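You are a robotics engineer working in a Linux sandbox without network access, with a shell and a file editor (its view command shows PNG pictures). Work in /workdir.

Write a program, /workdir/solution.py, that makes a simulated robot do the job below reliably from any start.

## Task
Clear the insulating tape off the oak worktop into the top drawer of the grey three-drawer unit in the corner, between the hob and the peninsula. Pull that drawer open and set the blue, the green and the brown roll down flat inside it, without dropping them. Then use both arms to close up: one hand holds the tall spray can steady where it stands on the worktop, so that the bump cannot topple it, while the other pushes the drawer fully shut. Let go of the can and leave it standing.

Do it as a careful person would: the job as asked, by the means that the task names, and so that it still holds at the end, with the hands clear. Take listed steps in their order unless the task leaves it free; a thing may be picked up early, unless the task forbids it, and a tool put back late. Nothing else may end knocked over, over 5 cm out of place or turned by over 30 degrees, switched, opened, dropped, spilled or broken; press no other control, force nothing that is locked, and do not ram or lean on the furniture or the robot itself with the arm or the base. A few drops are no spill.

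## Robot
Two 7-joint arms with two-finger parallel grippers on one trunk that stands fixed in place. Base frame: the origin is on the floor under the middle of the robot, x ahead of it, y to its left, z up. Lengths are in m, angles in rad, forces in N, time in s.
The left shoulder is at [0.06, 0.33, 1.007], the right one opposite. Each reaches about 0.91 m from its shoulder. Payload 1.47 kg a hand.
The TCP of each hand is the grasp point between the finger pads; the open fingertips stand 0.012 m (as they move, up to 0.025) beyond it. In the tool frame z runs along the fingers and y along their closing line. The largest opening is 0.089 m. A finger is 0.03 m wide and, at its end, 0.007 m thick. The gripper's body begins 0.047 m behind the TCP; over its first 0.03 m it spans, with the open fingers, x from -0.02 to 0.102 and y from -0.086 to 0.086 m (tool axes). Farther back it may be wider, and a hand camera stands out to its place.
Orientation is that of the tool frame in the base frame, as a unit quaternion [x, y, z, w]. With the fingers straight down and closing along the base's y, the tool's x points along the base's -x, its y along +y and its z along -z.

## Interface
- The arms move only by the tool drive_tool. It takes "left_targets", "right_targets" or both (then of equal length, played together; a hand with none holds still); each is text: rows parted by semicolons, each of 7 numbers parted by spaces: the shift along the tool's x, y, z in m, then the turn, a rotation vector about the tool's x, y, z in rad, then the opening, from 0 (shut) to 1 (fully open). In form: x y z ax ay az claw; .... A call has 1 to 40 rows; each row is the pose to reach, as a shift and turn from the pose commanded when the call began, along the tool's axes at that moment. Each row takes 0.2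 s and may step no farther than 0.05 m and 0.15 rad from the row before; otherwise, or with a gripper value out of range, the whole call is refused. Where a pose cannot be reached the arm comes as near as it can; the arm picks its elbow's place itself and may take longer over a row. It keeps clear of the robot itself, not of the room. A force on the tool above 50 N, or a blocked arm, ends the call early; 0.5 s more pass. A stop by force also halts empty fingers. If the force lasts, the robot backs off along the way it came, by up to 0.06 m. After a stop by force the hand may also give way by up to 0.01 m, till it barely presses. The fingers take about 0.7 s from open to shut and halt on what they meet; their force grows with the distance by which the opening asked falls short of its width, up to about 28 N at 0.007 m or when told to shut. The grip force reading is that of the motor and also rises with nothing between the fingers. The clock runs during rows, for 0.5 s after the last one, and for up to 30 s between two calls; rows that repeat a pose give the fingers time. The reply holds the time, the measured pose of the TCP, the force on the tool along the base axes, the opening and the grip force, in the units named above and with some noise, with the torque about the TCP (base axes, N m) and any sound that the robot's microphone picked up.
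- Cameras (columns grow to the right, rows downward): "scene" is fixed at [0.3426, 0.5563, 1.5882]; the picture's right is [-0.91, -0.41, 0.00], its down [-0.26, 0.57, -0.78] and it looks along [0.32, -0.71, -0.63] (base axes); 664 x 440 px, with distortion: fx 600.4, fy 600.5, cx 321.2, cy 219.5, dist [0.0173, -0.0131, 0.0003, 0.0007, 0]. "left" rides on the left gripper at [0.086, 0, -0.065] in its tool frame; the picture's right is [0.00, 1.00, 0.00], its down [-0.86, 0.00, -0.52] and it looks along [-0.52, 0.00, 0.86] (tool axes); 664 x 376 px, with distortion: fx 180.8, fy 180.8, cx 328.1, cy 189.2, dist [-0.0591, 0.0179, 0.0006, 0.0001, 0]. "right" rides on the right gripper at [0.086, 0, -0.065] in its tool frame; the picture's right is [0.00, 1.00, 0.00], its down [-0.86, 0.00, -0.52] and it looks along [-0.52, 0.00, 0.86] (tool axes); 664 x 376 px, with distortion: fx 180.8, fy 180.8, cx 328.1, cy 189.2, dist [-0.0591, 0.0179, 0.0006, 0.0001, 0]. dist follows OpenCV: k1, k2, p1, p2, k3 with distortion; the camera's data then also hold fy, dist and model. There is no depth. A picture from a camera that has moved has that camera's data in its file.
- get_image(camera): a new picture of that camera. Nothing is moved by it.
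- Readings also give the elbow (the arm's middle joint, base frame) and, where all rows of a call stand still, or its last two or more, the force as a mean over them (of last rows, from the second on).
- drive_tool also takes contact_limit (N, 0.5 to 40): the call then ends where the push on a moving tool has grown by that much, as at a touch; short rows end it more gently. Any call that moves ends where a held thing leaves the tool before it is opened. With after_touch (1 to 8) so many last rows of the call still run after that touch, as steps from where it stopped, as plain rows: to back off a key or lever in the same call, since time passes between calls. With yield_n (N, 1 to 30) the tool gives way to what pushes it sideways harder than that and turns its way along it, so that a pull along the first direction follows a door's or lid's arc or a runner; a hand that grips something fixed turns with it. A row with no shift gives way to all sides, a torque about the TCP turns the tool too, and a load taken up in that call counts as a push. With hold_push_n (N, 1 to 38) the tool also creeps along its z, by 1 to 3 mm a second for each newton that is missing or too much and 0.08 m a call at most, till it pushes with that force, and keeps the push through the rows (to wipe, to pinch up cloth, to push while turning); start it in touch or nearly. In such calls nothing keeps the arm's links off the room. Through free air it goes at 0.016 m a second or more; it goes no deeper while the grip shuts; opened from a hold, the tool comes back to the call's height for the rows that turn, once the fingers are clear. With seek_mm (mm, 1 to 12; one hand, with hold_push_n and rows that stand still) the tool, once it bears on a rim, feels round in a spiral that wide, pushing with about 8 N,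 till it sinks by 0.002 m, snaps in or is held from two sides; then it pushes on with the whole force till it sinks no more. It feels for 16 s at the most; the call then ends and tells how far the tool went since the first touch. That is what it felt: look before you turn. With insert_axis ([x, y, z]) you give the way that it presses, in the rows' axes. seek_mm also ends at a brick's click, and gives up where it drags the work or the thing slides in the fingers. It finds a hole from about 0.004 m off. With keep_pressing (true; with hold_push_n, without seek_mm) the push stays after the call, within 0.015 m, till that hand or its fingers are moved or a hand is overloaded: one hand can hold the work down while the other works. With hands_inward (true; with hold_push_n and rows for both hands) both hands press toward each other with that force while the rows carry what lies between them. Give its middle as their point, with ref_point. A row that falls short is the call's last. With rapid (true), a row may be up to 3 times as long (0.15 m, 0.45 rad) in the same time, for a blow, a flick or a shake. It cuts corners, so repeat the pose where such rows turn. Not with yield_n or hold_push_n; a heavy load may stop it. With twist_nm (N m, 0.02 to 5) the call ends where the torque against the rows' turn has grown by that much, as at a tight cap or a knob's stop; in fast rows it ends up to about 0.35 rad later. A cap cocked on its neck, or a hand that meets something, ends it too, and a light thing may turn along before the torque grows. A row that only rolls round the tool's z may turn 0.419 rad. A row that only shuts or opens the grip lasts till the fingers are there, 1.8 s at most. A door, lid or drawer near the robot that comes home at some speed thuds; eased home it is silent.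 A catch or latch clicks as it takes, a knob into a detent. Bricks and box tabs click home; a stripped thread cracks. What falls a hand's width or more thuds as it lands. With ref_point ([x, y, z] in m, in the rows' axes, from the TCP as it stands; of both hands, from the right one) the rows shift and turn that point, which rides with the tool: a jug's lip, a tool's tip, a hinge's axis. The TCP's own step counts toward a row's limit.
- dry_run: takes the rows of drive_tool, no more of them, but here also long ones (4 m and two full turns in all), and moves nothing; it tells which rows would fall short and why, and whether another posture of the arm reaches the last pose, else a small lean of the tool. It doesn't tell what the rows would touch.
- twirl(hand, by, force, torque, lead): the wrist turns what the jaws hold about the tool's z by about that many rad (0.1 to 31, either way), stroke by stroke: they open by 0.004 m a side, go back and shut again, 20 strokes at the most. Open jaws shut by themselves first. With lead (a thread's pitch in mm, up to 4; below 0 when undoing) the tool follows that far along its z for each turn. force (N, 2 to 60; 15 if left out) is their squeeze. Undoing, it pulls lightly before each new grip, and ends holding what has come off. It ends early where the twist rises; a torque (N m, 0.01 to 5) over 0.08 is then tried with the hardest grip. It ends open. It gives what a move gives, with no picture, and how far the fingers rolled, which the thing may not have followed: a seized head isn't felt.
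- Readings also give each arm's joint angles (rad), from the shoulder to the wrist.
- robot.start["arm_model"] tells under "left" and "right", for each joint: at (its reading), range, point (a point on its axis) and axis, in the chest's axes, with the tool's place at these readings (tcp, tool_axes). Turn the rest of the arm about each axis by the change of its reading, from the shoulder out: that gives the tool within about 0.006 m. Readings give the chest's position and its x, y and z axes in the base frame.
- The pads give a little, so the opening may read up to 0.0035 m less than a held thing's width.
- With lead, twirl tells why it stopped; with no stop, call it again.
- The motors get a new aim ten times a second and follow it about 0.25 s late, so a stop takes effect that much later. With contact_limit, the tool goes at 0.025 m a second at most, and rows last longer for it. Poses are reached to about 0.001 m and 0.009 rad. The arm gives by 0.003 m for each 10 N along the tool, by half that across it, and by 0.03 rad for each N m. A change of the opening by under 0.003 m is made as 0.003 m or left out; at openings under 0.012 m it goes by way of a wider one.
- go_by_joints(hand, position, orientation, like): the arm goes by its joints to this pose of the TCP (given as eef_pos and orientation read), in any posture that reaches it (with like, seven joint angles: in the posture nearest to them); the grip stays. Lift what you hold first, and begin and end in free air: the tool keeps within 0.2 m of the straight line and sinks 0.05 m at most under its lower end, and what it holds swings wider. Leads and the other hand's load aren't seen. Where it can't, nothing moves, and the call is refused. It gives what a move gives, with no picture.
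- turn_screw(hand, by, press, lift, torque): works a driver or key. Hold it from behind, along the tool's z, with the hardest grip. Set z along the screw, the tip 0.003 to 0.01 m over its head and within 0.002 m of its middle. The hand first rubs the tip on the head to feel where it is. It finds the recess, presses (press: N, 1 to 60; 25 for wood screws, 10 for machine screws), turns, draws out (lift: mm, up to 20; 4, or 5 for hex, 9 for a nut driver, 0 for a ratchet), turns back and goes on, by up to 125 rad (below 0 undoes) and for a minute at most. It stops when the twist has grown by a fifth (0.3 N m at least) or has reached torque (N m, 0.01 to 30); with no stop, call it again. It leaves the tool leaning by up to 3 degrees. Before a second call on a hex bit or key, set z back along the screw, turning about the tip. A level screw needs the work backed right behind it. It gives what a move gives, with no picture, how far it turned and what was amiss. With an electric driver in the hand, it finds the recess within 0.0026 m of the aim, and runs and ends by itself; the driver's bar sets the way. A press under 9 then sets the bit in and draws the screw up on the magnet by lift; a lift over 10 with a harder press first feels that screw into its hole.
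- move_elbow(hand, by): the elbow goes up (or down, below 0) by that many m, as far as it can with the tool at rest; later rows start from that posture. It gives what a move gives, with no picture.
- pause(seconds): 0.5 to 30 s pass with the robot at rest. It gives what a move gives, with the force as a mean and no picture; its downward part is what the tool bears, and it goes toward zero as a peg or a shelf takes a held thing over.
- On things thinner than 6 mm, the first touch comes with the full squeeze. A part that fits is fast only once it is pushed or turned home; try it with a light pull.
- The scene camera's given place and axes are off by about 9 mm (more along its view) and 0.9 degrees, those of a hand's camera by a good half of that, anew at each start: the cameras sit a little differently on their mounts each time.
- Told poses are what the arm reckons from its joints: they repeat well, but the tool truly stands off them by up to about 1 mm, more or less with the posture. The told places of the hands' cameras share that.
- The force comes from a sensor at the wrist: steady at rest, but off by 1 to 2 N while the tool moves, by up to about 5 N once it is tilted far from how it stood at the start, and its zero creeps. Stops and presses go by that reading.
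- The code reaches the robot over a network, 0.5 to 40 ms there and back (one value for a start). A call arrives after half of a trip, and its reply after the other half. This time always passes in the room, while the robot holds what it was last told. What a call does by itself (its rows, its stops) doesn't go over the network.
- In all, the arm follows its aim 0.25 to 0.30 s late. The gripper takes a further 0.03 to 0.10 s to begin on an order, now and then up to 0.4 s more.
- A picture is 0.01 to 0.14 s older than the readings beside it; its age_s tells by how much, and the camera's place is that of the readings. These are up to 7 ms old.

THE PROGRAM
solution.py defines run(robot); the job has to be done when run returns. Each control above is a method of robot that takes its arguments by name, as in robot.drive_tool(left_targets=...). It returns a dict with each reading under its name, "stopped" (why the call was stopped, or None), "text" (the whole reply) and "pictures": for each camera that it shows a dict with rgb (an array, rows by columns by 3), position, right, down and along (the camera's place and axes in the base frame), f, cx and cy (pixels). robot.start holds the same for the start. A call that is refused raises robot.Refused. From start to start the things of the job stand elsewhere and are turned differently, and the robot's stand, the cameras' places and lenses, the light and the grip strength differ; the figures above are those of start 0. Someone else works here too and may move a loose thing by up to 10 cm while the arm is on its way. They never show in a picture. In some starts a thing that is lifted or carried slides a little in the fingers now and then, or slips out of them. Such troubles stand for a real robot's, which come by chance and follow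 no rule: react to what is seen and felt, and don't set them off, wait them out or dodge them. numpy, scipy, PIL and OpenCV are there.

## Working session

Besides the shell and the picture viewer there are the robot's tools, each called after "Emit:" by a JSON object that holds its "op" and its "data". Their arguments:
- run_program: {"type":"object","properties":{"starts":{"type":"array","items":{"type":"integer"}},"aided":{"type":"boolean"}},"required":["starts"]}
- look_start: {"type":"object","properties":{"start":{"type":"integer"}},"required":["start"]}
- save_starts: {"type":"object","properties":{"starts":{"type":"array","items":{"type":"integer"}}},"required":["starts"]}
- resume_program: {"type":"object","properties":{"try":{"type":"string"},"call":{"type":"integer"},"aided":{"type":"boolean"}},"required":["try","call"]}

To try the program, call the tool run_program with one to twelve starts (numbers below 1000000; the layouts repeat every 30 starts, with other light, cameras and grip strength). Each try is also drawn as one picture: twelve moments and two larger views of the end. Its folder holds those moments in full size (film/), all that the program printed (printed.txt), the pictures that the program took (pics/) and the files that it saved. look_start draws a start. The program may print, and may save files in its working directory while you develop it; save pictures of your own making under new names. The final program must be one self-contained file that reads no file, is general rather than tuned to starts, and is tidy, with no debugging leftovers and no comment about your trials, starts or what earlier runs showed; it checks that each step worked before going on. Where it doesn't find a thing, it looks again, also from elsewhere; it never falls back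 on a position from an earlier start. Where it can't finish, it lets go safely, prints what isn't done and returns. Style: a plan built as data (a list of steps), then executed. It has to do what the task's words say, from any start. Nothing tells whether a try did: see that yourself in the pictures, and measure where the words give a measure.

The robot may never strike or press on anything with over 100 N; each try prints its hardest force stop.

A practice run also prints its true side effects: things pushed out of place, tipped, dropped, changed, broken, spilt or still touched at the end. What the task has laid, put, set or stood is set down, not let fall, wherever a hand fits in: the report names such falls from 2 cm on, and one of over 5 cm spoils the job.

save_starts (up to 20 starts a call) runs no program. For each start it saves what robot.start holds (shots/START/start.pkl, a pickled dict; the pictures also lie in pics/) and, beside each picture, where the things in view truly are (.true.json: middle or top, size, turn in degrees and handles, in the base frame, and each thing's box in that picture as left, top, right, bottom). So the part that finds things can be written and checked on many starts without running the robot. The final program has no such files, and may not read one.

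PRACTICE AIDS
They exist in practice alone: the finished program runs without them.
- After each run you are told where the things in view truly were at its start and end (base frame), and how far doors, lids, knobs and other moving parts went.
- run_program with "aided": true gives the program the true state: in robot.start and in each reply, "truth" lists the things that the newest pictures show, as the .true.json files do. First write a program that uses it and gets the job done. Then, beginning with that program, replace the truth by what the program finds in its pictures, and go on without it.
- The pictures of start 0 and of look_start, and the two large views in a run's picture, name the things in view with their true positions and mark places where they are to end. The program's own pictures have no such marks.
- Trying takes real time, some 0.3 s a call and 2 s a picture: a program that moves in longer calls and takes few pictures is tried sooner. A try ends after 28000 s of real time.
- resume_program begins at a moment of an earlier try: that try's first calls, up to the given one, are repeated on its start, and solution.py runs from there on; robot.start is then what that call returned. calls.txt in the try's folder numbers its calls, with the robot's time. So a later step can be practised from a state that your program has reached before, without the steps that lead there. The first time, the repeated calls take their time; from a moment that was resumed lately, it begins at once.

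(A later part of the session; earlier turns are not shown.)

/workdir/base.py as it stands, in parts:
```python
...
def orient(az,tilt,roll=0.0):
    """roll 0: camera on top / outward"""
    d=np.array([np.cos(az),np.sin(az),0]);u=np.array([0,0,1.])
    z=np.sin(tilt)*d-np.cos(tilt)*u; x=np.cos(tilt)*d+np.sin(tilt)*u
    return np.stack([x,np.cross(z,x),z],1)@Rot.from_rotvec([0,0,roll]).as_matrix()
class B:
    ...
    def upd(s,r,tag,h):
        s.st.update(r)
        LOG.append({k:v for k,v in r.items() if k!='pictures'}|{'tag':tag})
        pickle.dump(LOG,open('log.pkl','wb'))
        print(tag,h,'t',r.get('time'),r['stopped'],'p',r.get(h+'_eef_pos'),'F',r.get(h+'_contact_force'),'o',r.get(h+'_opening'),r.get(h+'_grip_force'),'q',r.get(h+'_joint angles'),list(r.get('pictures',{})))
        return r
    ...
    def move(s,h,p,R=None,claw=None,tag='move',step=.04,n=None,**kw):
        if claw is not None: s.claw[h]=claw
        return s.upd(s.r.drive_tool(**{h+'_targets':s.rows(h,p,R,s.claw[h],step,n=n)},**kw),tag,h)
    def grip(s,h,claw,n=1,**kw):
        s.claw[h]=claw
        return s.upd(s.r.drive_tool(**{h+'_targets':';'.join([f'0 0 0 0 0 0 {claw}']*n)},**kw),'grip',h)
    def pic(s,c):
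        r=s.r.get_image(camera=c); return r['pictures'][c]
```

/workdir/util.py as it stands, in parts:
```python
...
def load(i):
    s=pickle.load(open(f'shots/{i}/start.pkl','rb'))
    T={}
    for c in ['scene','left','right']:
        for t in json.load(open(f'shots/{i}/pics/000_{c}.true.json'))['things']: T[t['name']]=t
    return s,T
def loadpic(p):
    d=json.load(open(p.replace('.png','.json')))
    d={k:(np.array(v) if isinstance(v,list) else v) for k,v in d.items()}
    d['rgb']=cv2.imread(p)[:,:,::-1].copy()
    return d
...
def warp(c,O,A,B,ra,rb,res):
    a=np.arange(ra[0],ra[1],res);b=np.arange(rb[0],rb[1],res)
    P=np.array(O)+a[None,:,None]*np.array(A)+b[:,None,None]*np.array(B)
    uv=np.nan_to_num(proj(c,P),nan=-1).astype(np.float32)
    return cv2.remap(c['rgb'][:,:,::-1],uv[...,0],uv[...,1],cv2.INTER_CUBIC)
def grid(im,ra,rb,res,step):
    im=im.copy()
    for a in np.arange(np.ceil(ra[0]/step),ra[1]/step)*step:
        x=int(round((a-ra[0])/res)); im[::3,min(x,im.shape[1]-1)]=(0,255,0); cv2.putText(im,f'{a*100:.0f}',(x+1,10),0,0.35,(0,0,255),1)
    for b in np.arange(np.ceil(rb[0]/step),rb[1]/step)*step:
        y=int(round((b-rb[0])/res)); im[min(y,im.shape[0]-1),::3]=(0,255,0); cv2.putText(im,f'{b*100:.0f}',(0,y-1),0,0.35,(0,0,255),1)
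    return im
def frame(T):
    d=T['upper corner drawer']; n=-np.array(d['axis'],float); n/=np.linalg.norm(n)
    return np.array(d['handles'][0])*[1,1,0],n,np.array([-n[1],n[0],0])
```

View /workdir/v/a.png

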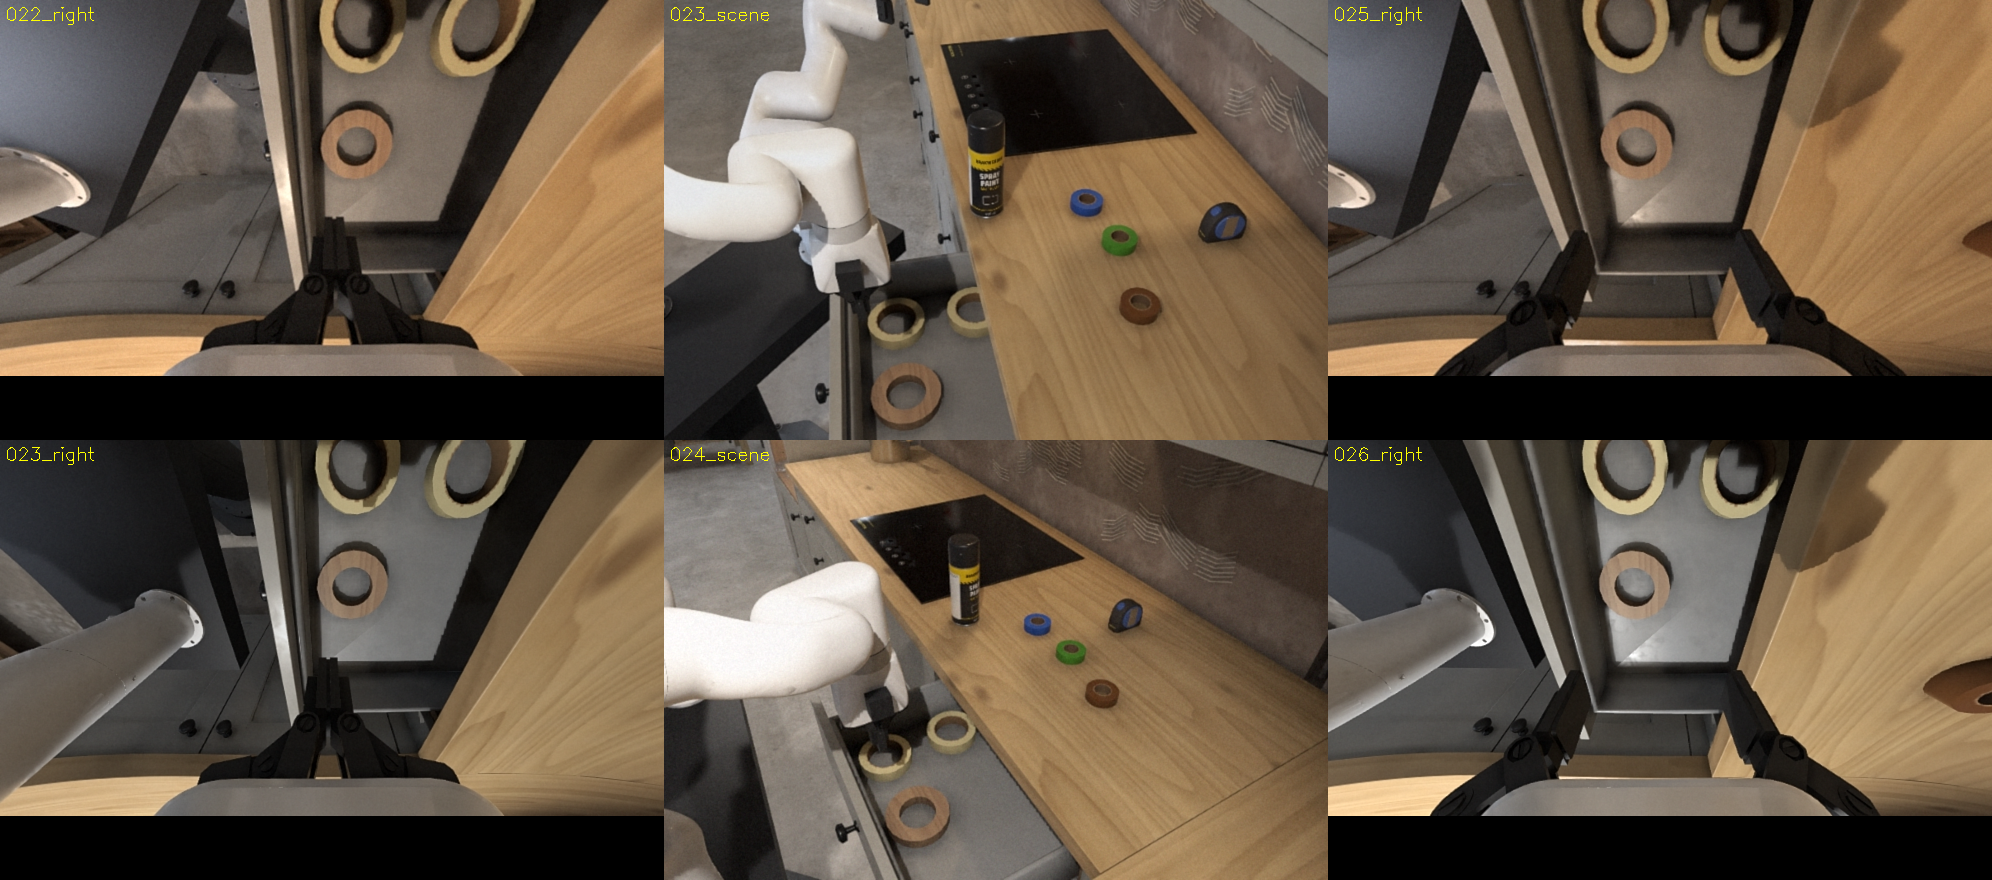

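```bash
cd /workdir; cat > m2.py <<'E'
from util import *
s,T=load(1);O,n,t=frame(T);O2=O-n*.2742
ims=[]
for f in ['022','025']:
  c=loadpic(f'runs/004_start1/pics/{f}_right.png');row=[]
  for z in [.728,.845,.868]:
    ra,rb=(-.12,.38),(-.34,.32)
    im=warp(c,O2+[0,0,z],n,-t,ra,rb,.001);im=(255*(im/255)**.6).astype(np.uint8)
    row.append(grid(im,ra,rb,.001,.05))
  ims.append(np.hstack(row))
cv2.imwrite('v/a.png',np.vstack(ims))
E
python3 m2.py
```

```text
(no output)
```

View /workdir/v/a.png

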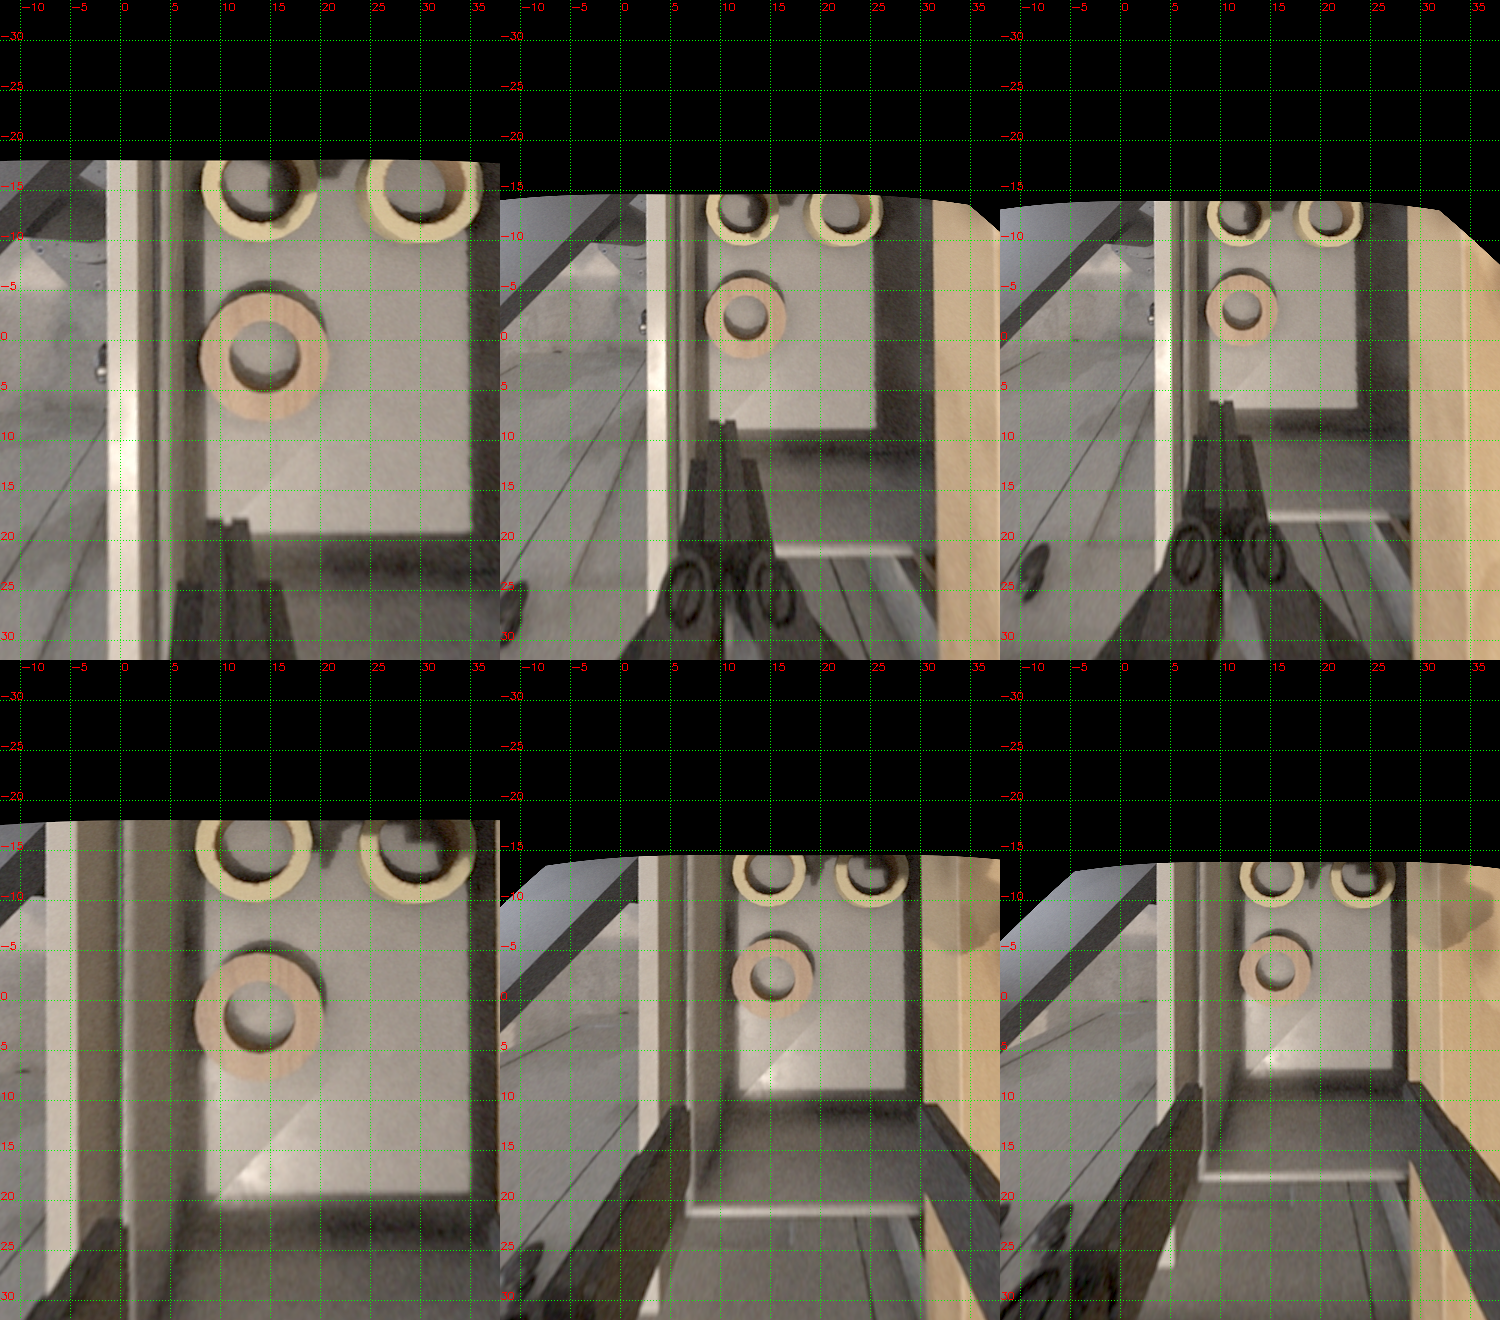

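```bash
cd /workdir; cat > kin0.py <<'E'
import numpy as np,pickle
from scipy.spatial.transform import Rotation as Rot
class Arm:
    def __init__(s,st,h):
        m=st['arm_model'][h];C=np.array(st['chest axes']).T;c=np.array(st['chest position'])
        s.q0=np.array(m['at']);s.rng=np.array(m['range']);s.P=np.array(m['point'])@C.T+c
        s.A=np.array(m['axis'])@C.T;s.A/=np.linalg.norm(s.A,axis=1)[:,None]
        s.p=C@m['tcp']+c;s.R=Rot.from_matrix(C@np.array(m['tool_axes']).T).as_matrix()
    def fk(s,q):
        R=np.eye(3);t=np.zeros(3);P=[];A=[]
        for i in range(7):
            P.append(R@s.P[i]+t);A.append(R@s.A[i])
            Ri=Rot.from_rotvec(s.A[i]*(q[i]-s.q0[i])).as_matrix()
            t=t+R@(s.P[i]-Ri@s.P[i]);R=R@Ri
        return R@s.p+t,R@s.R,np.array(P),np.array(A)
    def step(s,q,p,R,W,it=3):
        for _ in range(it):
            p0,R0,P,A=s.fk(q);J=np.vstack([np.cross(A,p0-P).T,A.T])
            e=np.r_[p-p0,Rot.from_matrix(R@R0.T).as_rotvec()]
            q=q+W*(J.T@np.linalg.solve((J*W)@J.T+1e-5*np.eye(6),e))
        return q
if __name__=='__main__':
  np.set_printoptions(precision=2,suppress=True,linewidth=150)
  for run in ['004_start1','004_start14','004_start22']:
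    st=pickle.load(open(f'runs/{run}/start.pkl','rb'));L=pickle.load(open(f'runs/{run}/log.pkl','rb'))
    a=Arm(st,'right');prev=st
    for r in L[1:]:
        q=np.array(prev['right_joint angles']);q1=np.array(r['right_joint angles'])
        p0,R0,_,_=a.fk(q);p1,R1,P1,_=a.fk(q1);rv=Rot.from_matrix(R0.T@R1).as_rotvec()
        if np.linalg.norm(q1-q)>.1:
            for k in np.linspace(0,1,31)[1:]: q=a.step(q,p0+(p1-p0)*k,R0@Rot.from_rotvec(rv*k).as_matrix(),np.ones(7))
            print(q1,'dq',q1-q,'fkerr %.4f'%np.linalg.norm(p1-r['right_eef_pos']),'elb %.3f'%np.linalg.norm(a.fk(q)[2][3]-P1[3]))
        prev=r
    print()
  for h in ['left','right']:
    a=Arm(st,h);p,R,P,A=a.fk(np.zeros(7));print(h,np.round(p,4).tolist(),R,np.round(P,4).tolist(),A,sep='\n')
E
python3 kin0.py
```

```text
[ 0.78  0.11  0.14  1.89 -0.1   0.71 -2.96] dq [-0.01  0.    0.02 -0.   -0.    0.    0.  ] fkerr 0.0005 elb 0.000
[ 1.43  0.95 -0.66  2.04 -0.2  -0.68 -2.43] dq [ 0.  0. -0. -0. -0. -0.  0.] fkerr 0.0011 elb 0.000
[ 1.32  1.02 -0.61  1.83 -0.27 -0.58 -2.4 ] dq [ 0.  0. -0. -0. -0. -0.  0.] fkerr 0.0012 elb 0.000
[ 1.26  1.04 -0.57  1.7  -0.31 -0.5  -2.38] dq [ 0.  0. -0. -0. -0. -0.  0.] fkerr 0.0006 elb 0.000
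[ 1.5   0.92 -0.7   2.18 -0.18 -0.76 -2.43] dq [ 0.01  0.   -0.01 -0.   -0.01 -0.    0.01] fkerr 0.0014 elb 0.002
[ 1.57  0.78 -0.76  2.3  -0.21 -0.74 -2.46] dq [ 0.  0. -0. -0. -0. -0.  0.] fkerr 0.0005 elb 0.000
[ 0.59  0.32  0.36  1.67 -0.15  1.   -2.94] dq [-0.05  0.01  0.06 -0.   -0.02  0.    0.02] fkerr 0.0005 elb 0.004
[ 0.85  1.05  0.11  0.46 -0.1   1.63 -1.54] dq [-0.    0.    0.02 -0.   -0.02  0.    0.  ] fkerr 0.0004 elb 0.001
[ 0.85  0.97  0.06  0.84 -0.06  1.32 -1.46] dq [ 0.02 -0.   -0.05  0.    0.04 -0.   -0.02] fkerr 0.0003 elb 0.003
[ 0.85  0.93  0.07  0.93 -0.06  1.29 -1.46] dq [-0.  0.  0. -0. -0.  0.  0.] fkerr 0.0003 elb 0.000
[ 0.81  0.3   0.1   1.96 -0.04  0.89 -1.41] dq [-0.02  0.    0.02 -0.   -0.01  0.    0.  ] fkerr 0.0007 elb 0.001
[ 0.8   0.3   0.12  1.62 -0.05  1.22 -1.42] dq [-0.02  0.    0.02 -0.   -0.01  0.    0.  ] fkerr 0.0007 elb 0.001
[ 0.81  0.63  0.12  1.13 -0.07  1.38 -1.44] dq [-0.    0.    0.01 -0.   -0.    0.    0.  ] fkerr 0.0006 elb 0.001

[ 1.07 -0.97 -0.6   2.59 -0.81  1.15 -2.29] dq [-0.  0.  0.  0.  0. -0. -0.] fkerr 0.0003 elb 0.001
[ 1.95 -0.5  -1.88  2.79 -2.77  0.88 -0.62] dq [ 0.03  0.04 -0.01 -0.   -0.   -0.01  0.04] fkerr 0.0006 elb 0.012
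[ 2.06 -0.59 -2.    2.63 -2.75  0.82 -0.73] dq [-0.   -0.01  0.    0.    0.    0.   -0.01] fkerr 0.0004 elb 0.002
[ 2.12 -0.64 -2.05  2.54 -2.73  0.79 -0.79] dq [-0. -0.  0.  0.  0.  0. -0.] fkerr 0.0006 elb 0.001
[ 1.82 -0.46 -1.75  2.9  -2.77  0.9  -0.59] dq [-0.01 -0.01 -0.    0.   -0.    0.   -0.01] fkerr 0.0002 elb 0.003
[ 1.3  -0.52 -1.24  2.99 -2.62  0.79 -0.75] dq [-0.02  0.03  0.03 -0.   -0.   -0.02  0.03] fkerr 0.0005 elb 0.010
[ 1.09 -0.75 -0.72  2.52 -0.61  1.14 -2.42] dq [-0.04  0.03  0.03  0.    0.03 -0.02 -0.03] fkerr 0.0007 elb 0.012
[ 0.99 -0.07 -0.82  2.12 -0.06  1.07 -1.37] dq [-0.05  0.    0.04  0.    0.01 -0.   -0.  ] fkerr 0.0008 elb 0.001
[ 0.95  0.09 -0.8   2.26  0.08  0.81 -1.48] dq [-0.02 -0.    0.02  0.   -0.   -0.    0.  ] fkerr 0.0004 elb 0.001
[ 0.79 -0.61 -0.57  2.81 -0.41  0.91 -1.  ] dq [ 0. -0. -0. -0. -0.  0.  0.] fkerr 0.0003 elb 0.001
[ 0.82 -0.63 -0.49  2.5  -0.3   1.23 -1.05] dq [-0.01  0.    0.01  0.    0.01 -0.   -0.01] fkerr 0.0005 elb 0.003
[ 0.88 -0.33 -0.64  2.27 -0.21  1.15 -1.21] dq [-0.01  0.    0.01  0.    0.   -0.   -0.  ] fkerr 0.0006 elb 0.001

[ 1.37 -0.79 -0.79  2.42 -0.9   1.11 -2.15] dq [-0.  0.  0.  0.  0. -0. -0.] fkerr 0.0009 elb 0.000
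[ 2.26 -0.6  -2.02  2.6  -2.61  0.91 -0.72] dq [ 0.  0. -0. -0.  0. -0.  0.] fkerr 0.0006 elb 0.001
[ 2.32 -0.69 -2.1   2.44 -2.61  0.86 -0.82] dq [-0.01 -0.01  0.01  0.   -0.    0.   -0.01] fkerr 0.0005 elb 0.003
[ 2.37 -0.73 -2.14  2.35 -2.59  0.81 -0.87] dq [ 0.01  0.01 -0.01 -0.    0.   -0.01  0.01] fkerr 0.0007 elb 0.003
[ 2.19 -0.55 -1.93  2.71 -2.58  0.94 -0.68] dq [-0.02 -0.02  0.01  0.   -0.    0.01 -0.02] fkerr 0.0003 elb 0.007
[ 1.84 -0.34 -1.52  2.77 -2.46  0.78 -0.64] dq [-0.    0.03  0.01 -0.   -0.   -0.02  0.03] fkerr 0.0006 elb 0.010
[ 1.48 -0.63 -0.99  2.33 -0.69  1.12 -2.3 ] dq [-0.03  0.03  0.02  0.    0.03 -0.02 -0.02] fkerr 0.0004 elb 0.010
[ 1.33  0.38 -1.23  1.87  0.38  1.18 -1.61] dq [-0.03 -0.03  0.04  0.   -0.03 -0.01  0.02] fkerr 0.0013 elb 0.009
[ 1.25  0.49 -1.12  2.01  0.54  0.97 -1.71] dq [ 0.01  0.01 -0.01 -0.    0.01  0.01 -0.01] fkerr 0.0004 elb 0.003
[ 2.44  0.55 -2.09  2.6   0.59  0.93 -1.67] dq [-0.  0.  0. -0.  0.  0. -0.] fkerr 0.0009 elb 0.001
[ 2.37  0.49 -2.04  2.56  0.56  0.9  -1.66] dq [-0.  0.  0. -0.  0.  0. -0.] fkerr 0.0003 elb 0.001
[ 2.39  0.58 -2.23  2.32  0.48  1.24 -1.67] dq [-0.  0.  0. -0.  0.  0. -0.] fkerr 0.0003 elb 0.001
[ 2.08  0.2  -1.89  2.06  0.21  1.15 -1.46] dq [ 0.01 -0.01 -0.01  0.   -0.01 -0.    0.01] fkerr 0.0005 elb 0.002

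left
[-0.041, 0.3298, 1.8892]
[[-1. -0. -0.]
 [ 0. -1. -0.]
 [-0. -0.  1.]]
[[0.0601, 0.3298, 1.0069], [0.0601, 0.3298, 1.0069], [0.0601, 0.3298, 1.2999], [0.1126, 0.3298, 1.2999], [0.035, 0.3298, 1.6424], [0.035, 0.3298, 1.6424], [-0.041, 0.3298, 1.7394]]
[[ 0.  0. -1.]
 [-0.  1.  0.]
 [ 0.  0. -1.]
 [-0.  1.  0.]
 [ 0. -0. -1.]
 [-0.  1.  0.]
 [ 0.  0. -1.]]
right
[-0.0408, -0.3301, 1.8893]
[[-1. -0.  0.]
 [ 0. -1. -0.]
 [ 0. -0.  1.]]
[[0.0601, -0.3302, 1.0069], [0.0601, -0.3302, 1.0069], [0.0601, -0.3302, 1.2999], [0.1126, -0.3302, 1.3], [0.0351, -0.3302, 1.6425], [0.0351, -0.3302, 1.6425], [-0.0409, -0.3302, 1.7395]]
[[ 0.  0.  1.]
 [ 0.  1.  0.]
 [ 0. -0.  1.]
 [-0.  1.  0.]
 [ 0. -0.  1.]
 [ 0.  1.  0.]
 [ 0. -0.  1.]]
```

```bash
cd /workdir; (cat base.py; sed -n '1,/^if __name__/p' kin0.py | head -n -1) > solution.py; cat >> solution.py <<'E'
def run(robot):
    b=B(robot);D=np.radians;h='right';a=Arm(robot.start,h)
    pickle.dump({k:v for k,v in robot.start.items() if k!='pictures'},open('start.pkl','wb'))
    b.move('left',[.2,.5,1.25],orient(0,0,np.pi))
    b.move(h,[.45,-.3,1.2],orient(0,0,np.pi/2))
    def go(q):
        p,R,_,_=a.fk(np.array(q))
        r=robot.go_by_joints(hand=h,position=p.tolist(),orientation=Rot.from_matrix(R).as_quat().tolist(),like=list(q))
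        print(np.round(q,3)); b.upd(r,'gbj',h); print(r['text'].split('time')[0][:300])
    go([0,.9,0,.9,0,.6,0])
    go([0,1.35,D(28),.55,0,0,0]);b.pic('scene')
    go([0,1.35,D(28-90),.55,0,0,0]);b.pic('scene')
    b.grip(h,.062/.0889,4);b.pic('scene')
    b.grip(h,0,5);b.pic('scene')
    go([0,1.35,D(28-90),.55,.1,.05,.1])
    go([0,.9,0,.9,0,.6,0])
    b.move(h,[.62,-.2,1.2],orient(0,D(90),0),claw=1);b.pic('right')
    b.move(h,[.62,-.2,1.3],orient(0,D(110),0));b.pic('right')
E
```

```text
(no output)
```

Emit:
{"op": "run_program", "data": {"starts": [28], "aided": true}}

```text
start 28: the program ran to its end; ended at 27 s after 17 calls; force stops 0; side effects: none; picture: runs/005_start28/film.png
truly, at the start (base frame, m): upper corner drawer middle [0.761, -0.16, 0.756], slid to 0.0 (shut 0.0, open 0.42); blue insulating tape middle [0.78, 0.05, 0.919], turned 110.0 degrees; green insulating tape middle [0.8, -0.099, 0.92], turned 180.0 degrees; brown insulating tape middle [0.778, -0.203, 0.919], turned -109.0 degrees; spray can middle [0.887, 0.212, 0.999], turned -46.0 degrees
truly, at the end (base frame, m): upper corner drawer middle [0.761, -0.16, 0.756], slid to 0.0 (shut 0.0, open 0.42); blue insulating tape middle [0.78, 0.05, 0.919], turned 110.0 degrees; green insulating tape middle [0.8, -0.099, 0.92], turned 180.0 degrees; brown insulating tape middle [0.778, -0.203, 0.919], turned -109.0 degrees; spray can middle [0.887, 0.212, 0.999], turned -46.0 degrees
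truly, parts that move: upper corner drawer slides from 0 (shut) to 420 (open) mm: 0 at the start, 0 to 0 on the way, 0 at the end
move left t 3.6 None p [0.2001, 0.4998, 1.2498] F [0.1, 0.2, -0.1] o 0.0889 0.1 q [1.093, -1.091, -0.398, 1.616, -0.602, 2.491, -2.742] []
move right t 7.2 None p [0.4269, -0.2798, 1.1852] F [-0.3, 0.2, -0.1] o 0.0889 0.2 q [2.627, -1.386, -0.4, 1.513, -1.23, 2.724, -3.053] []
[0.  0.9 0.  0.9 0.  0.6 0. ]
gbj right t 11.4 None p [0.895, -0.3314, 1.0158] F [-0.4, 0.5, -0.5] o 0.0889 0.0 q [-0.002, 0.892, -0.002, 0.913, 0.01, 0.595, -0.01] []

[0.    1.35  0.489 0.55  0.    0.    0.   ]
gbj right t 12.9 None p [0.958, -0.2243, 1.0017] F [-0.2, 0.4, -0.2] o 0.0889 0.2 q [-0.01, 1.326, 0.49, 0.588, 0.04, -0.009, -0.038] []

[ 0.     1.35  -1.082  0.55   0.     0.     0.   ]
gbj right t 16.3 None p [0.9377, -0.5327, 1.0934] F [-0.5, 0.7, -0.3] o 0.0889 0.0 q [0.005, 1.344, -1.087, 0.565, -0.054, -0.009, 0.054] []

grip right t 17.9 None p [0.9377, -0.533, 1.0937] F [-0.6, 0.5, -0.2] o 0.0619 0.0 q [0.003, 1.344, -1.086, 0.562, -0.054, -0.007, 0.054] []
grip right t 20.0 None p [0.9377, -0.5329, 1.0937] F [-0.6, 0.4, -0.2] o 0.0 22.0 q [0.003, 1.344, -1.086, 0.562, -0.054, -0.007, 0.054] []
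[ 0.     1.35  -1.082  0.55   0.1    0.05   0.1  ]
gbj right t 20.9 None p [0.9345, -0.5472, 1.0931] F [-0.4, 0.4, -0.1] o 0.0 21.7 q [-0.005, 1.335, -1.052, 0.557, 0.017, 0.044, 0.148] []

[0.  0.9 0.  0.9 0.  0.6 0. ]
gbj right t 23.1 None p [0.8959, -0.3297, 1.0144] F [-0.1, 0.5, 0.1] o 0.0 22.0 q [-0.002, 0.902, 0.003, 0.897, -0.002, 0.604, -0.003] []

move right t 25.5 None p [0.6199, -0.2007, 1.1982] F [-0.6, 0.9, -0.5] o 0.0889 0.0 q [2.11, 0.248, -1.768, 2.368, 0.503, -0.73, -0.127] []
move right t 26.7 None p [0.6198, -0.2, 1.3021] F [-0.3, 0.4, 0.2] o 0.0889 0.2 q [1.754, 0.288, -1.503, 2.206, 0.407, -0.979, -0.045] []
```

```bash
cd /workdir; ls runs/005_start28/pics/*.png | xargs -n1 basename | tr '\n' ' '; cat > m3.py <<'E'
from util import *
from kin0 import Arm
import glob
st=pickle.load(open('runs/005_start28/start.pkl','rb'));L=pickle.load(open('runs/005_start28/log.pkl','rb'));a=Arm(st,'right')
fs=sorted(glob.glob('runs/005_start28/pics/*scene.png'))[1:]
ims=[]
for k,(f,r) in enumerate(zip(fs,[L[3],L[4],L[5],L[6]])):
    c=loadpic(f);p,R,P,A=a.fk(np.array(r['right_joint angles']))
    W=P[4];z=A[4];y=A[3];x=np.cross(y,z)
    if k<2:
        ra,rb=(-.52,.3),(-.16,.16)
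        im=grid(warp(c,W,z,x if k==0 else y,ra,rb,.0005),ra,rb,.0005,.02)
        for Q in [P[3],W,P[6],p]:
            cv2.circle(im,(int(((Q-W)@z-ra[0])/.0005),int(((Q-W)@(x if k==0 else y)-rb[0])/.0005)),4,(0,0,255),-1)
        ims.append(im[::1,:1640])
    if k>=1:
        ra,rb=(-.17,.046),(-.11,.11)
        ims.append(grid(warp(c,p,R[:,2],R[:,1],ra,rb,.0004),ra,rb,.0004,.02))
g=np.hstack(ims[2:]);g=np.hstack([g,np.zeros((g.shape[0],1640-g.shape[1],3),np.uint8)])
cv2.imwrite('v/a.png',np.vstack([ims[0],ims[1],g]))
E
python3 m3.py
```

```text
000_left.png 000_right.png 000_scene.png 007_scene.png 009_scene.png 011_scene.png 013_scene.png 018_right.png 020_right.png 
```

View /workdir/v/a.png

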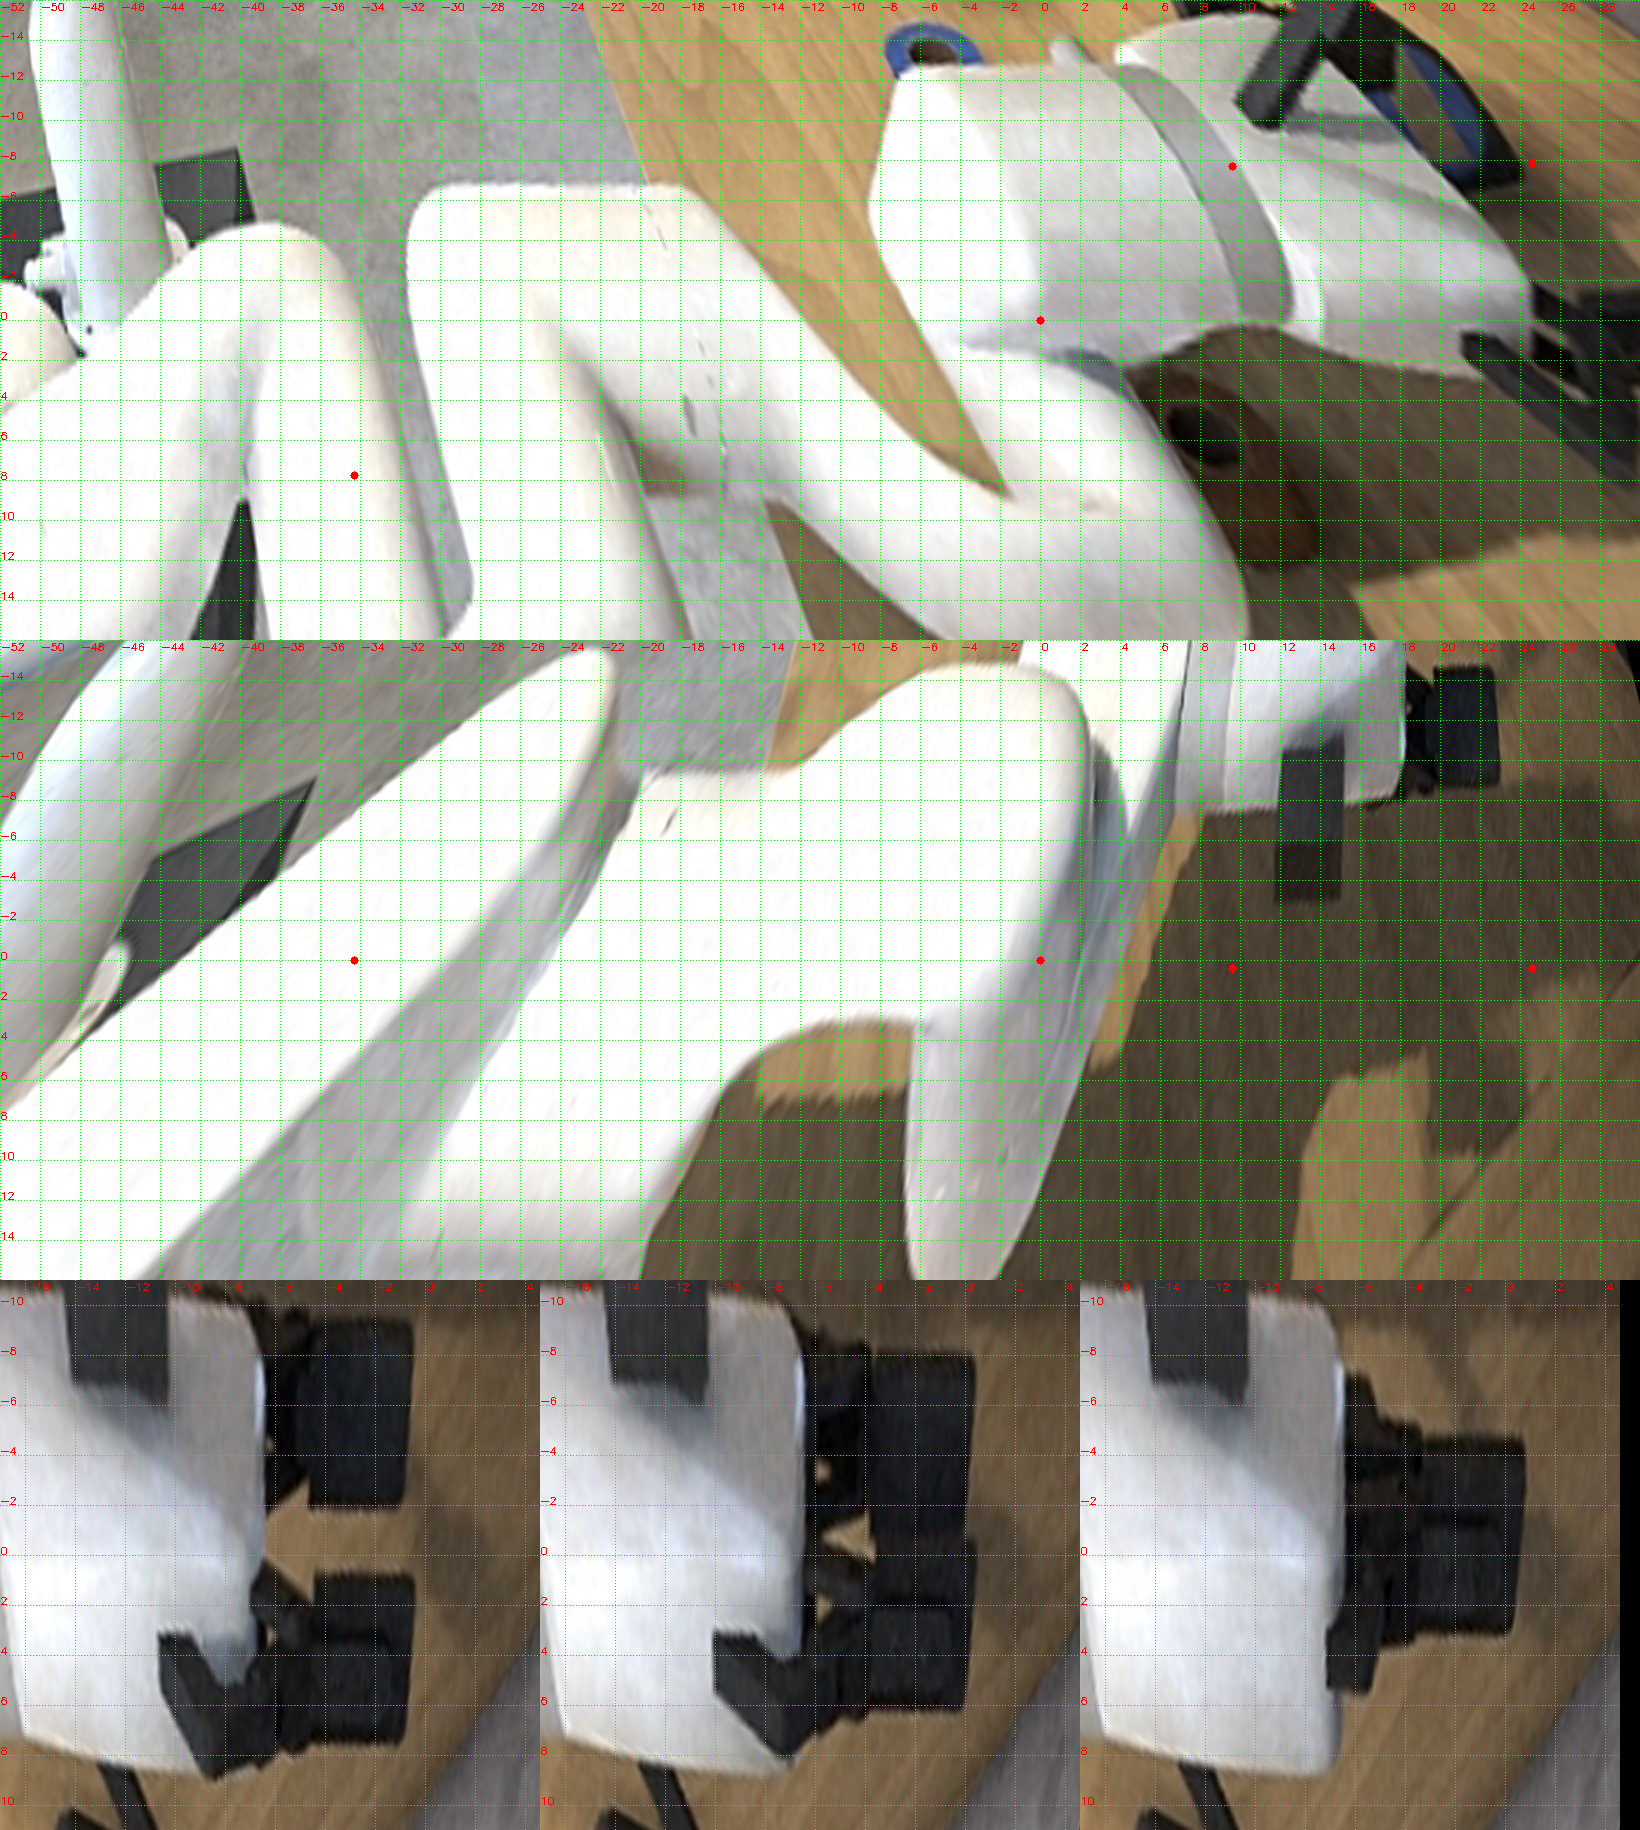

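```bash
cd /workdir; sed -i 's/1.35,D(28-90)/1.3,D(60)/; s/1.35,D(28)/1.3,D(-28)/' solution.py; sed -i 's/005_start28/006_start28/g; s/\.0005/.00065/g; s/\.0004/.00053/g; s/1640/1260/g; s/(-.16,.16)/(-.14,.14)/' m3.py; grep -n "go(" solution.py
```

```text
58:    def go(q):
62:    go([0,.9,0,.9,0,.6,0])
63:    go([0,1.3,D(-28),.55,0,0,0]);b.pic('scene')
64:    go([0,1.3,D(60),.55,0,0,0]);b.pic('scene')
67:    go([0,1.3,D(60),.55,.1,.05,.1])
68:    go([0,.9,0,.9,0,.6,0])
```

Emit:
{"op": "run_program", "data": {"starts": [28], "aided": true}}

```text
start 28: the program ran to its end; ended at 29 s after 17 calls; force stops 0; side effects: none; picture: runs/006_start28/film.png
truly, at the start (base frame, m): upper corner drawer middle [0.761, -0.16, 0.756], slid to 0.0 (shut 0.0, open 0.42); blue insulating tape middle [0.78, 0.05, 0.919], turned 110.0 degrees; green insulating tape middle [0.8, -0.099, 0.92], turned 180.0 degrees; brown insulating tape middle [0.778, -0.203, 0.919], turned -109.0 degrees; spray can middle [0.887, 0.212, 0.999], turned -46.0 degrees
truly, at the end (base frame, m): upper corner drawer middle [0.761, -0.16, 0.756], slid to 0.0 (shut 0.0, open 0.42); blue insulating tape middle [0.78, 0.05, 0.919], turned 110.0 degrees; green insulating tape middle [0.8, -0.099, 0.92], turned 180.0 degrees; brown insulating tape middle [0.778, -0.203, 0.919], turned -109.0 degrees; spray can middle [0.887, 0.212, 0.999], turned -46.0 degrees
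truly, parts that move: upper corner drawer slides from 0 (shut) to 420 (open) mm: 0 at the start, 0 to 0 on the way, 0 at the end
move left t 3.6 None p [0.2001, 0.4998, 1.2498] F [0.1, 0.2, -0.1] o 0.0889 0.1 q [1.093, -1.091, -0.398, 1.616, -0.602, 2.491, -2.742] []
move right t 7.2 None p [0.4269, -0.2798, 1.1852] F [-0.3, 0.2, -0.1] o 0.0889 0.2 q [2.627, -1.386, -0.4, 1.513, -1.23, 2.724, -3.053] []
[0.  0.9 0.  0.9 0.  0.6 0. ]
gbj right t 11.4 None p [0.895, -0.3314, 1.0158] F [-0.4, 0.5, -0.5] o 0.0889 0.0 q [-0.002, 0.892, -0.002, 0.913, 0.01, 0.595, -0.01] []

[ 0.     1.3   -0.489  0.55   0.     0.     0.   ]
gbj right t 13.0 None p [0.9573, -0.439, 1.0459] F [-0.5, 0.4, -0.5] o 0.0889 0.0 q [-0.002, 1.288, -0.482, 0.569, -0.035, -0.007, 0.031] []

[0.    1.3   1.047 0.55  0.    0.    0.   ]
gbj right t 15.7 None p [0.9337, -0.132, 1.1307] F [-0.2, 0.6, -0.4] o 0.0889 0.0 q [-0.012, 1.281, 1.033, 0.583, 0.066, -0.014, -0.044] []

grip right t 18.2 None p [0.9348, -0.1314, 1.131] F [0.1, 0.3, -0.3] o 0.0619 0.0 q [0.012, 1.295, 1.023, 0.536, 0.065, 0.005, -0.038] []
grip right t 20.2 None p [0.9347, -0.1316, 1.1308] F [-0.4, 0.6, -0.3] o 0.0 22.2 q [0.007, 1.292, 1.025, 0.545, 0.065, 0.003, -0.038] []
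[0.    1.3   1.047 0.55  0.1   0.05  0.1  ]
gbj right t 21.2 None p [0.9341, -0.1233, 1.1182] F [-0.1, 0.6, -0.2] o 0.0 21.7 q [0.003, 1.292, 1.026, 0.55, 0.145, 0.052, 0.075] []

[0.  0.9 0.  0.9 0.  0.6 0. ]
gbj right t 23.1 None p [0.8954, -0.3325, 1.0149] F [-0.3, 0.0, -0.2] o 0.0 22.0 q [-0.009, 0.897, 0.014, 0.906, -0.016, 0.597, 0.009] []

move right t 26.4 None p [0.6203, -0.198, 1.2004] F [-0.5, 0.5, -0.3] o 0.0889 0.0 q [2.129, 0.223, -1.766, 2.356, 0.531, -0.737, -0.18] []
move right t 28.5 None p [0.62, -0.2009, 1.2988] F [-0.3, 0.6, 0.0] o 0.0889 0.1 q [1.742, 0.255, -1.473, 2.211, 0.407, -0.991, -0.075] []
```

```bash
cd /workdir; sed -i 's/g=np.hstack(ims\[2:\]).*/g=np.hstack(ims[2:]);g=np.hstack([g,np.zeros((g.shape[0],1260-g.shape[1],3),np.uint8)])/' m3.py; python3 m3.py; cat > m4.py <<'E'
from util import *
s,T=load(28);O,n,t=frame(T)
# wall cupboards: two views, intersect with vertical planes
ims=[]
for f in ['018','020']:
    c=loadpic(f'runs/006_start28/pics/{f}_right.png')
    ra,rb=(-.6,.7),(-1.8,-1.2)
    ims.append(grid(warp(c,O+n*.27,-t,[0,0,-1],ra,rb,.002),ra,rb,.002,.1))
cv2.imwrite('v/b.png',np.hstack(ims))
E
python3 m4.py
```

```text
(no output)
```

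View /workdir/v/a.png

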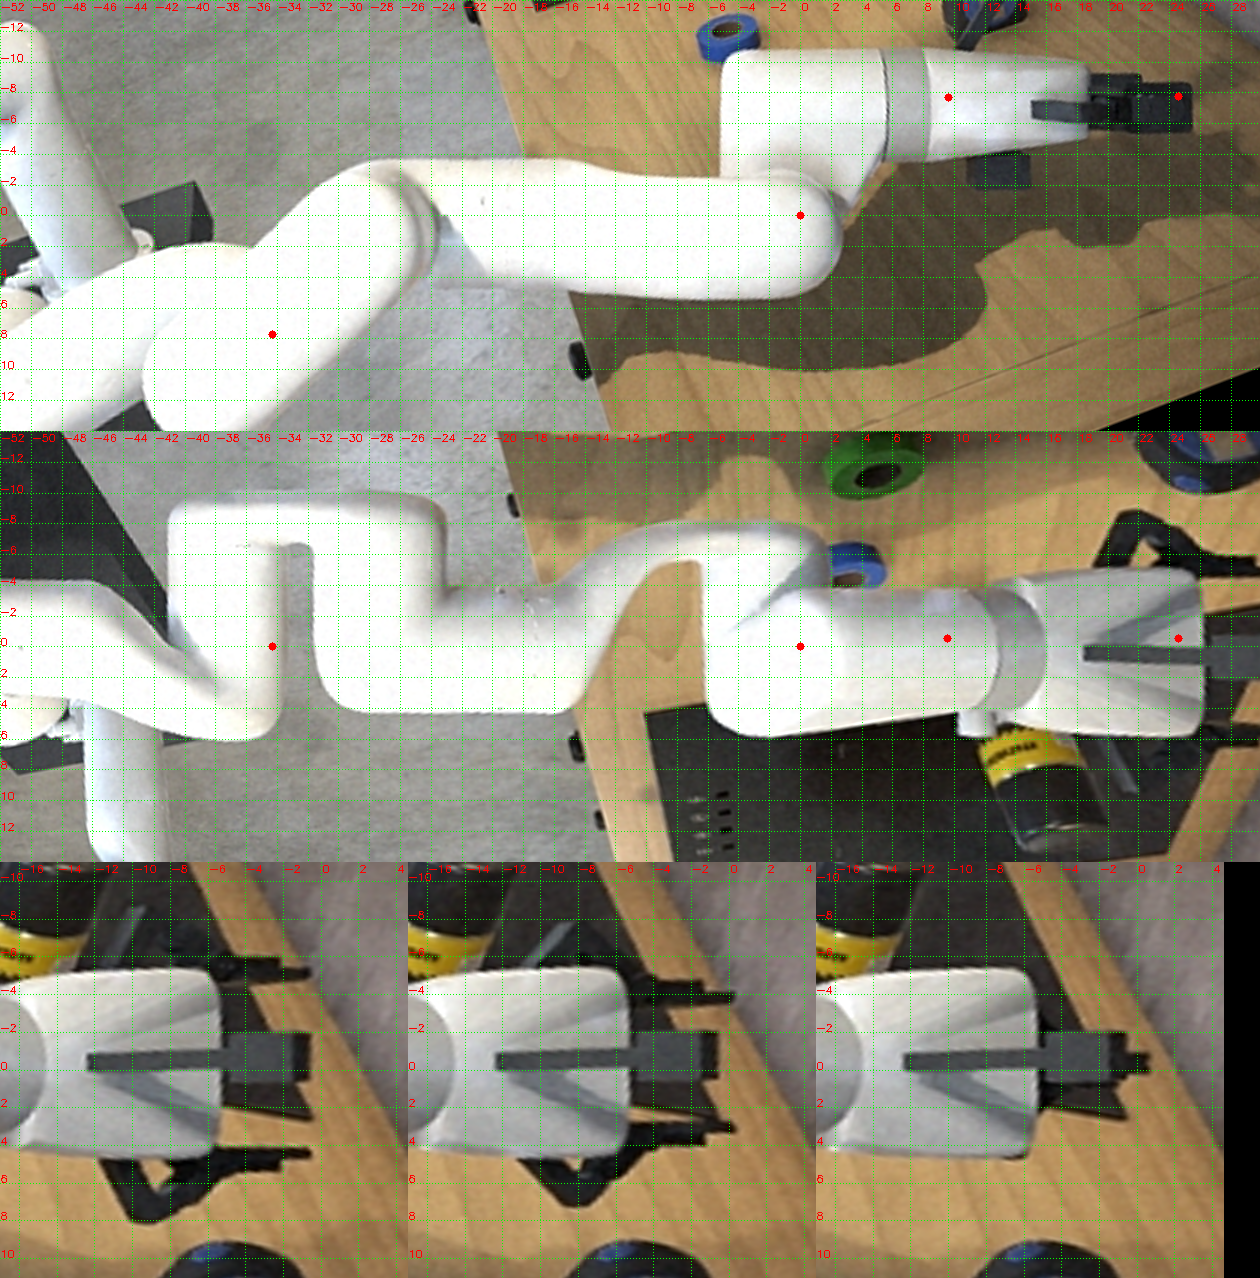

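View /workdir/v/b.png

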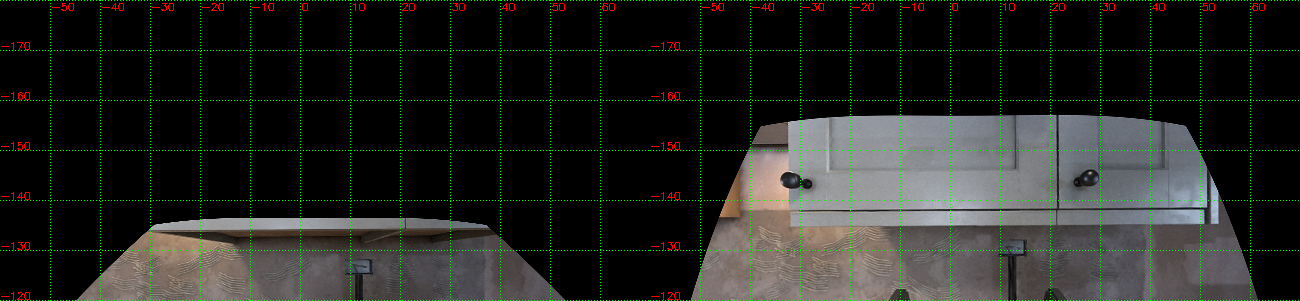

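```bash
cd /workdir; cat > m5.py <<'E'
from util import *
ims=[]
for i,cam in [(31,'scene'),(3,'scene'),(2,'right'),(3,'right'),(13,'left')]:
    s,T=load(i);ra,rb=(-.25,.3),(-.55,.55)
    im=warp(s['pictures'][cam],[0,0,.74],[1,0,0],[0,-1,0],ra,rb,.002);im=(255*(im/255)**.6).astype(np.uint8)
    ims.append(grid(im,ra,rb,.002,.1))
cv2.imwrite('v/a.png',np.hstack(ims))
E
python3 m5.py
```

```text
(no output)
```

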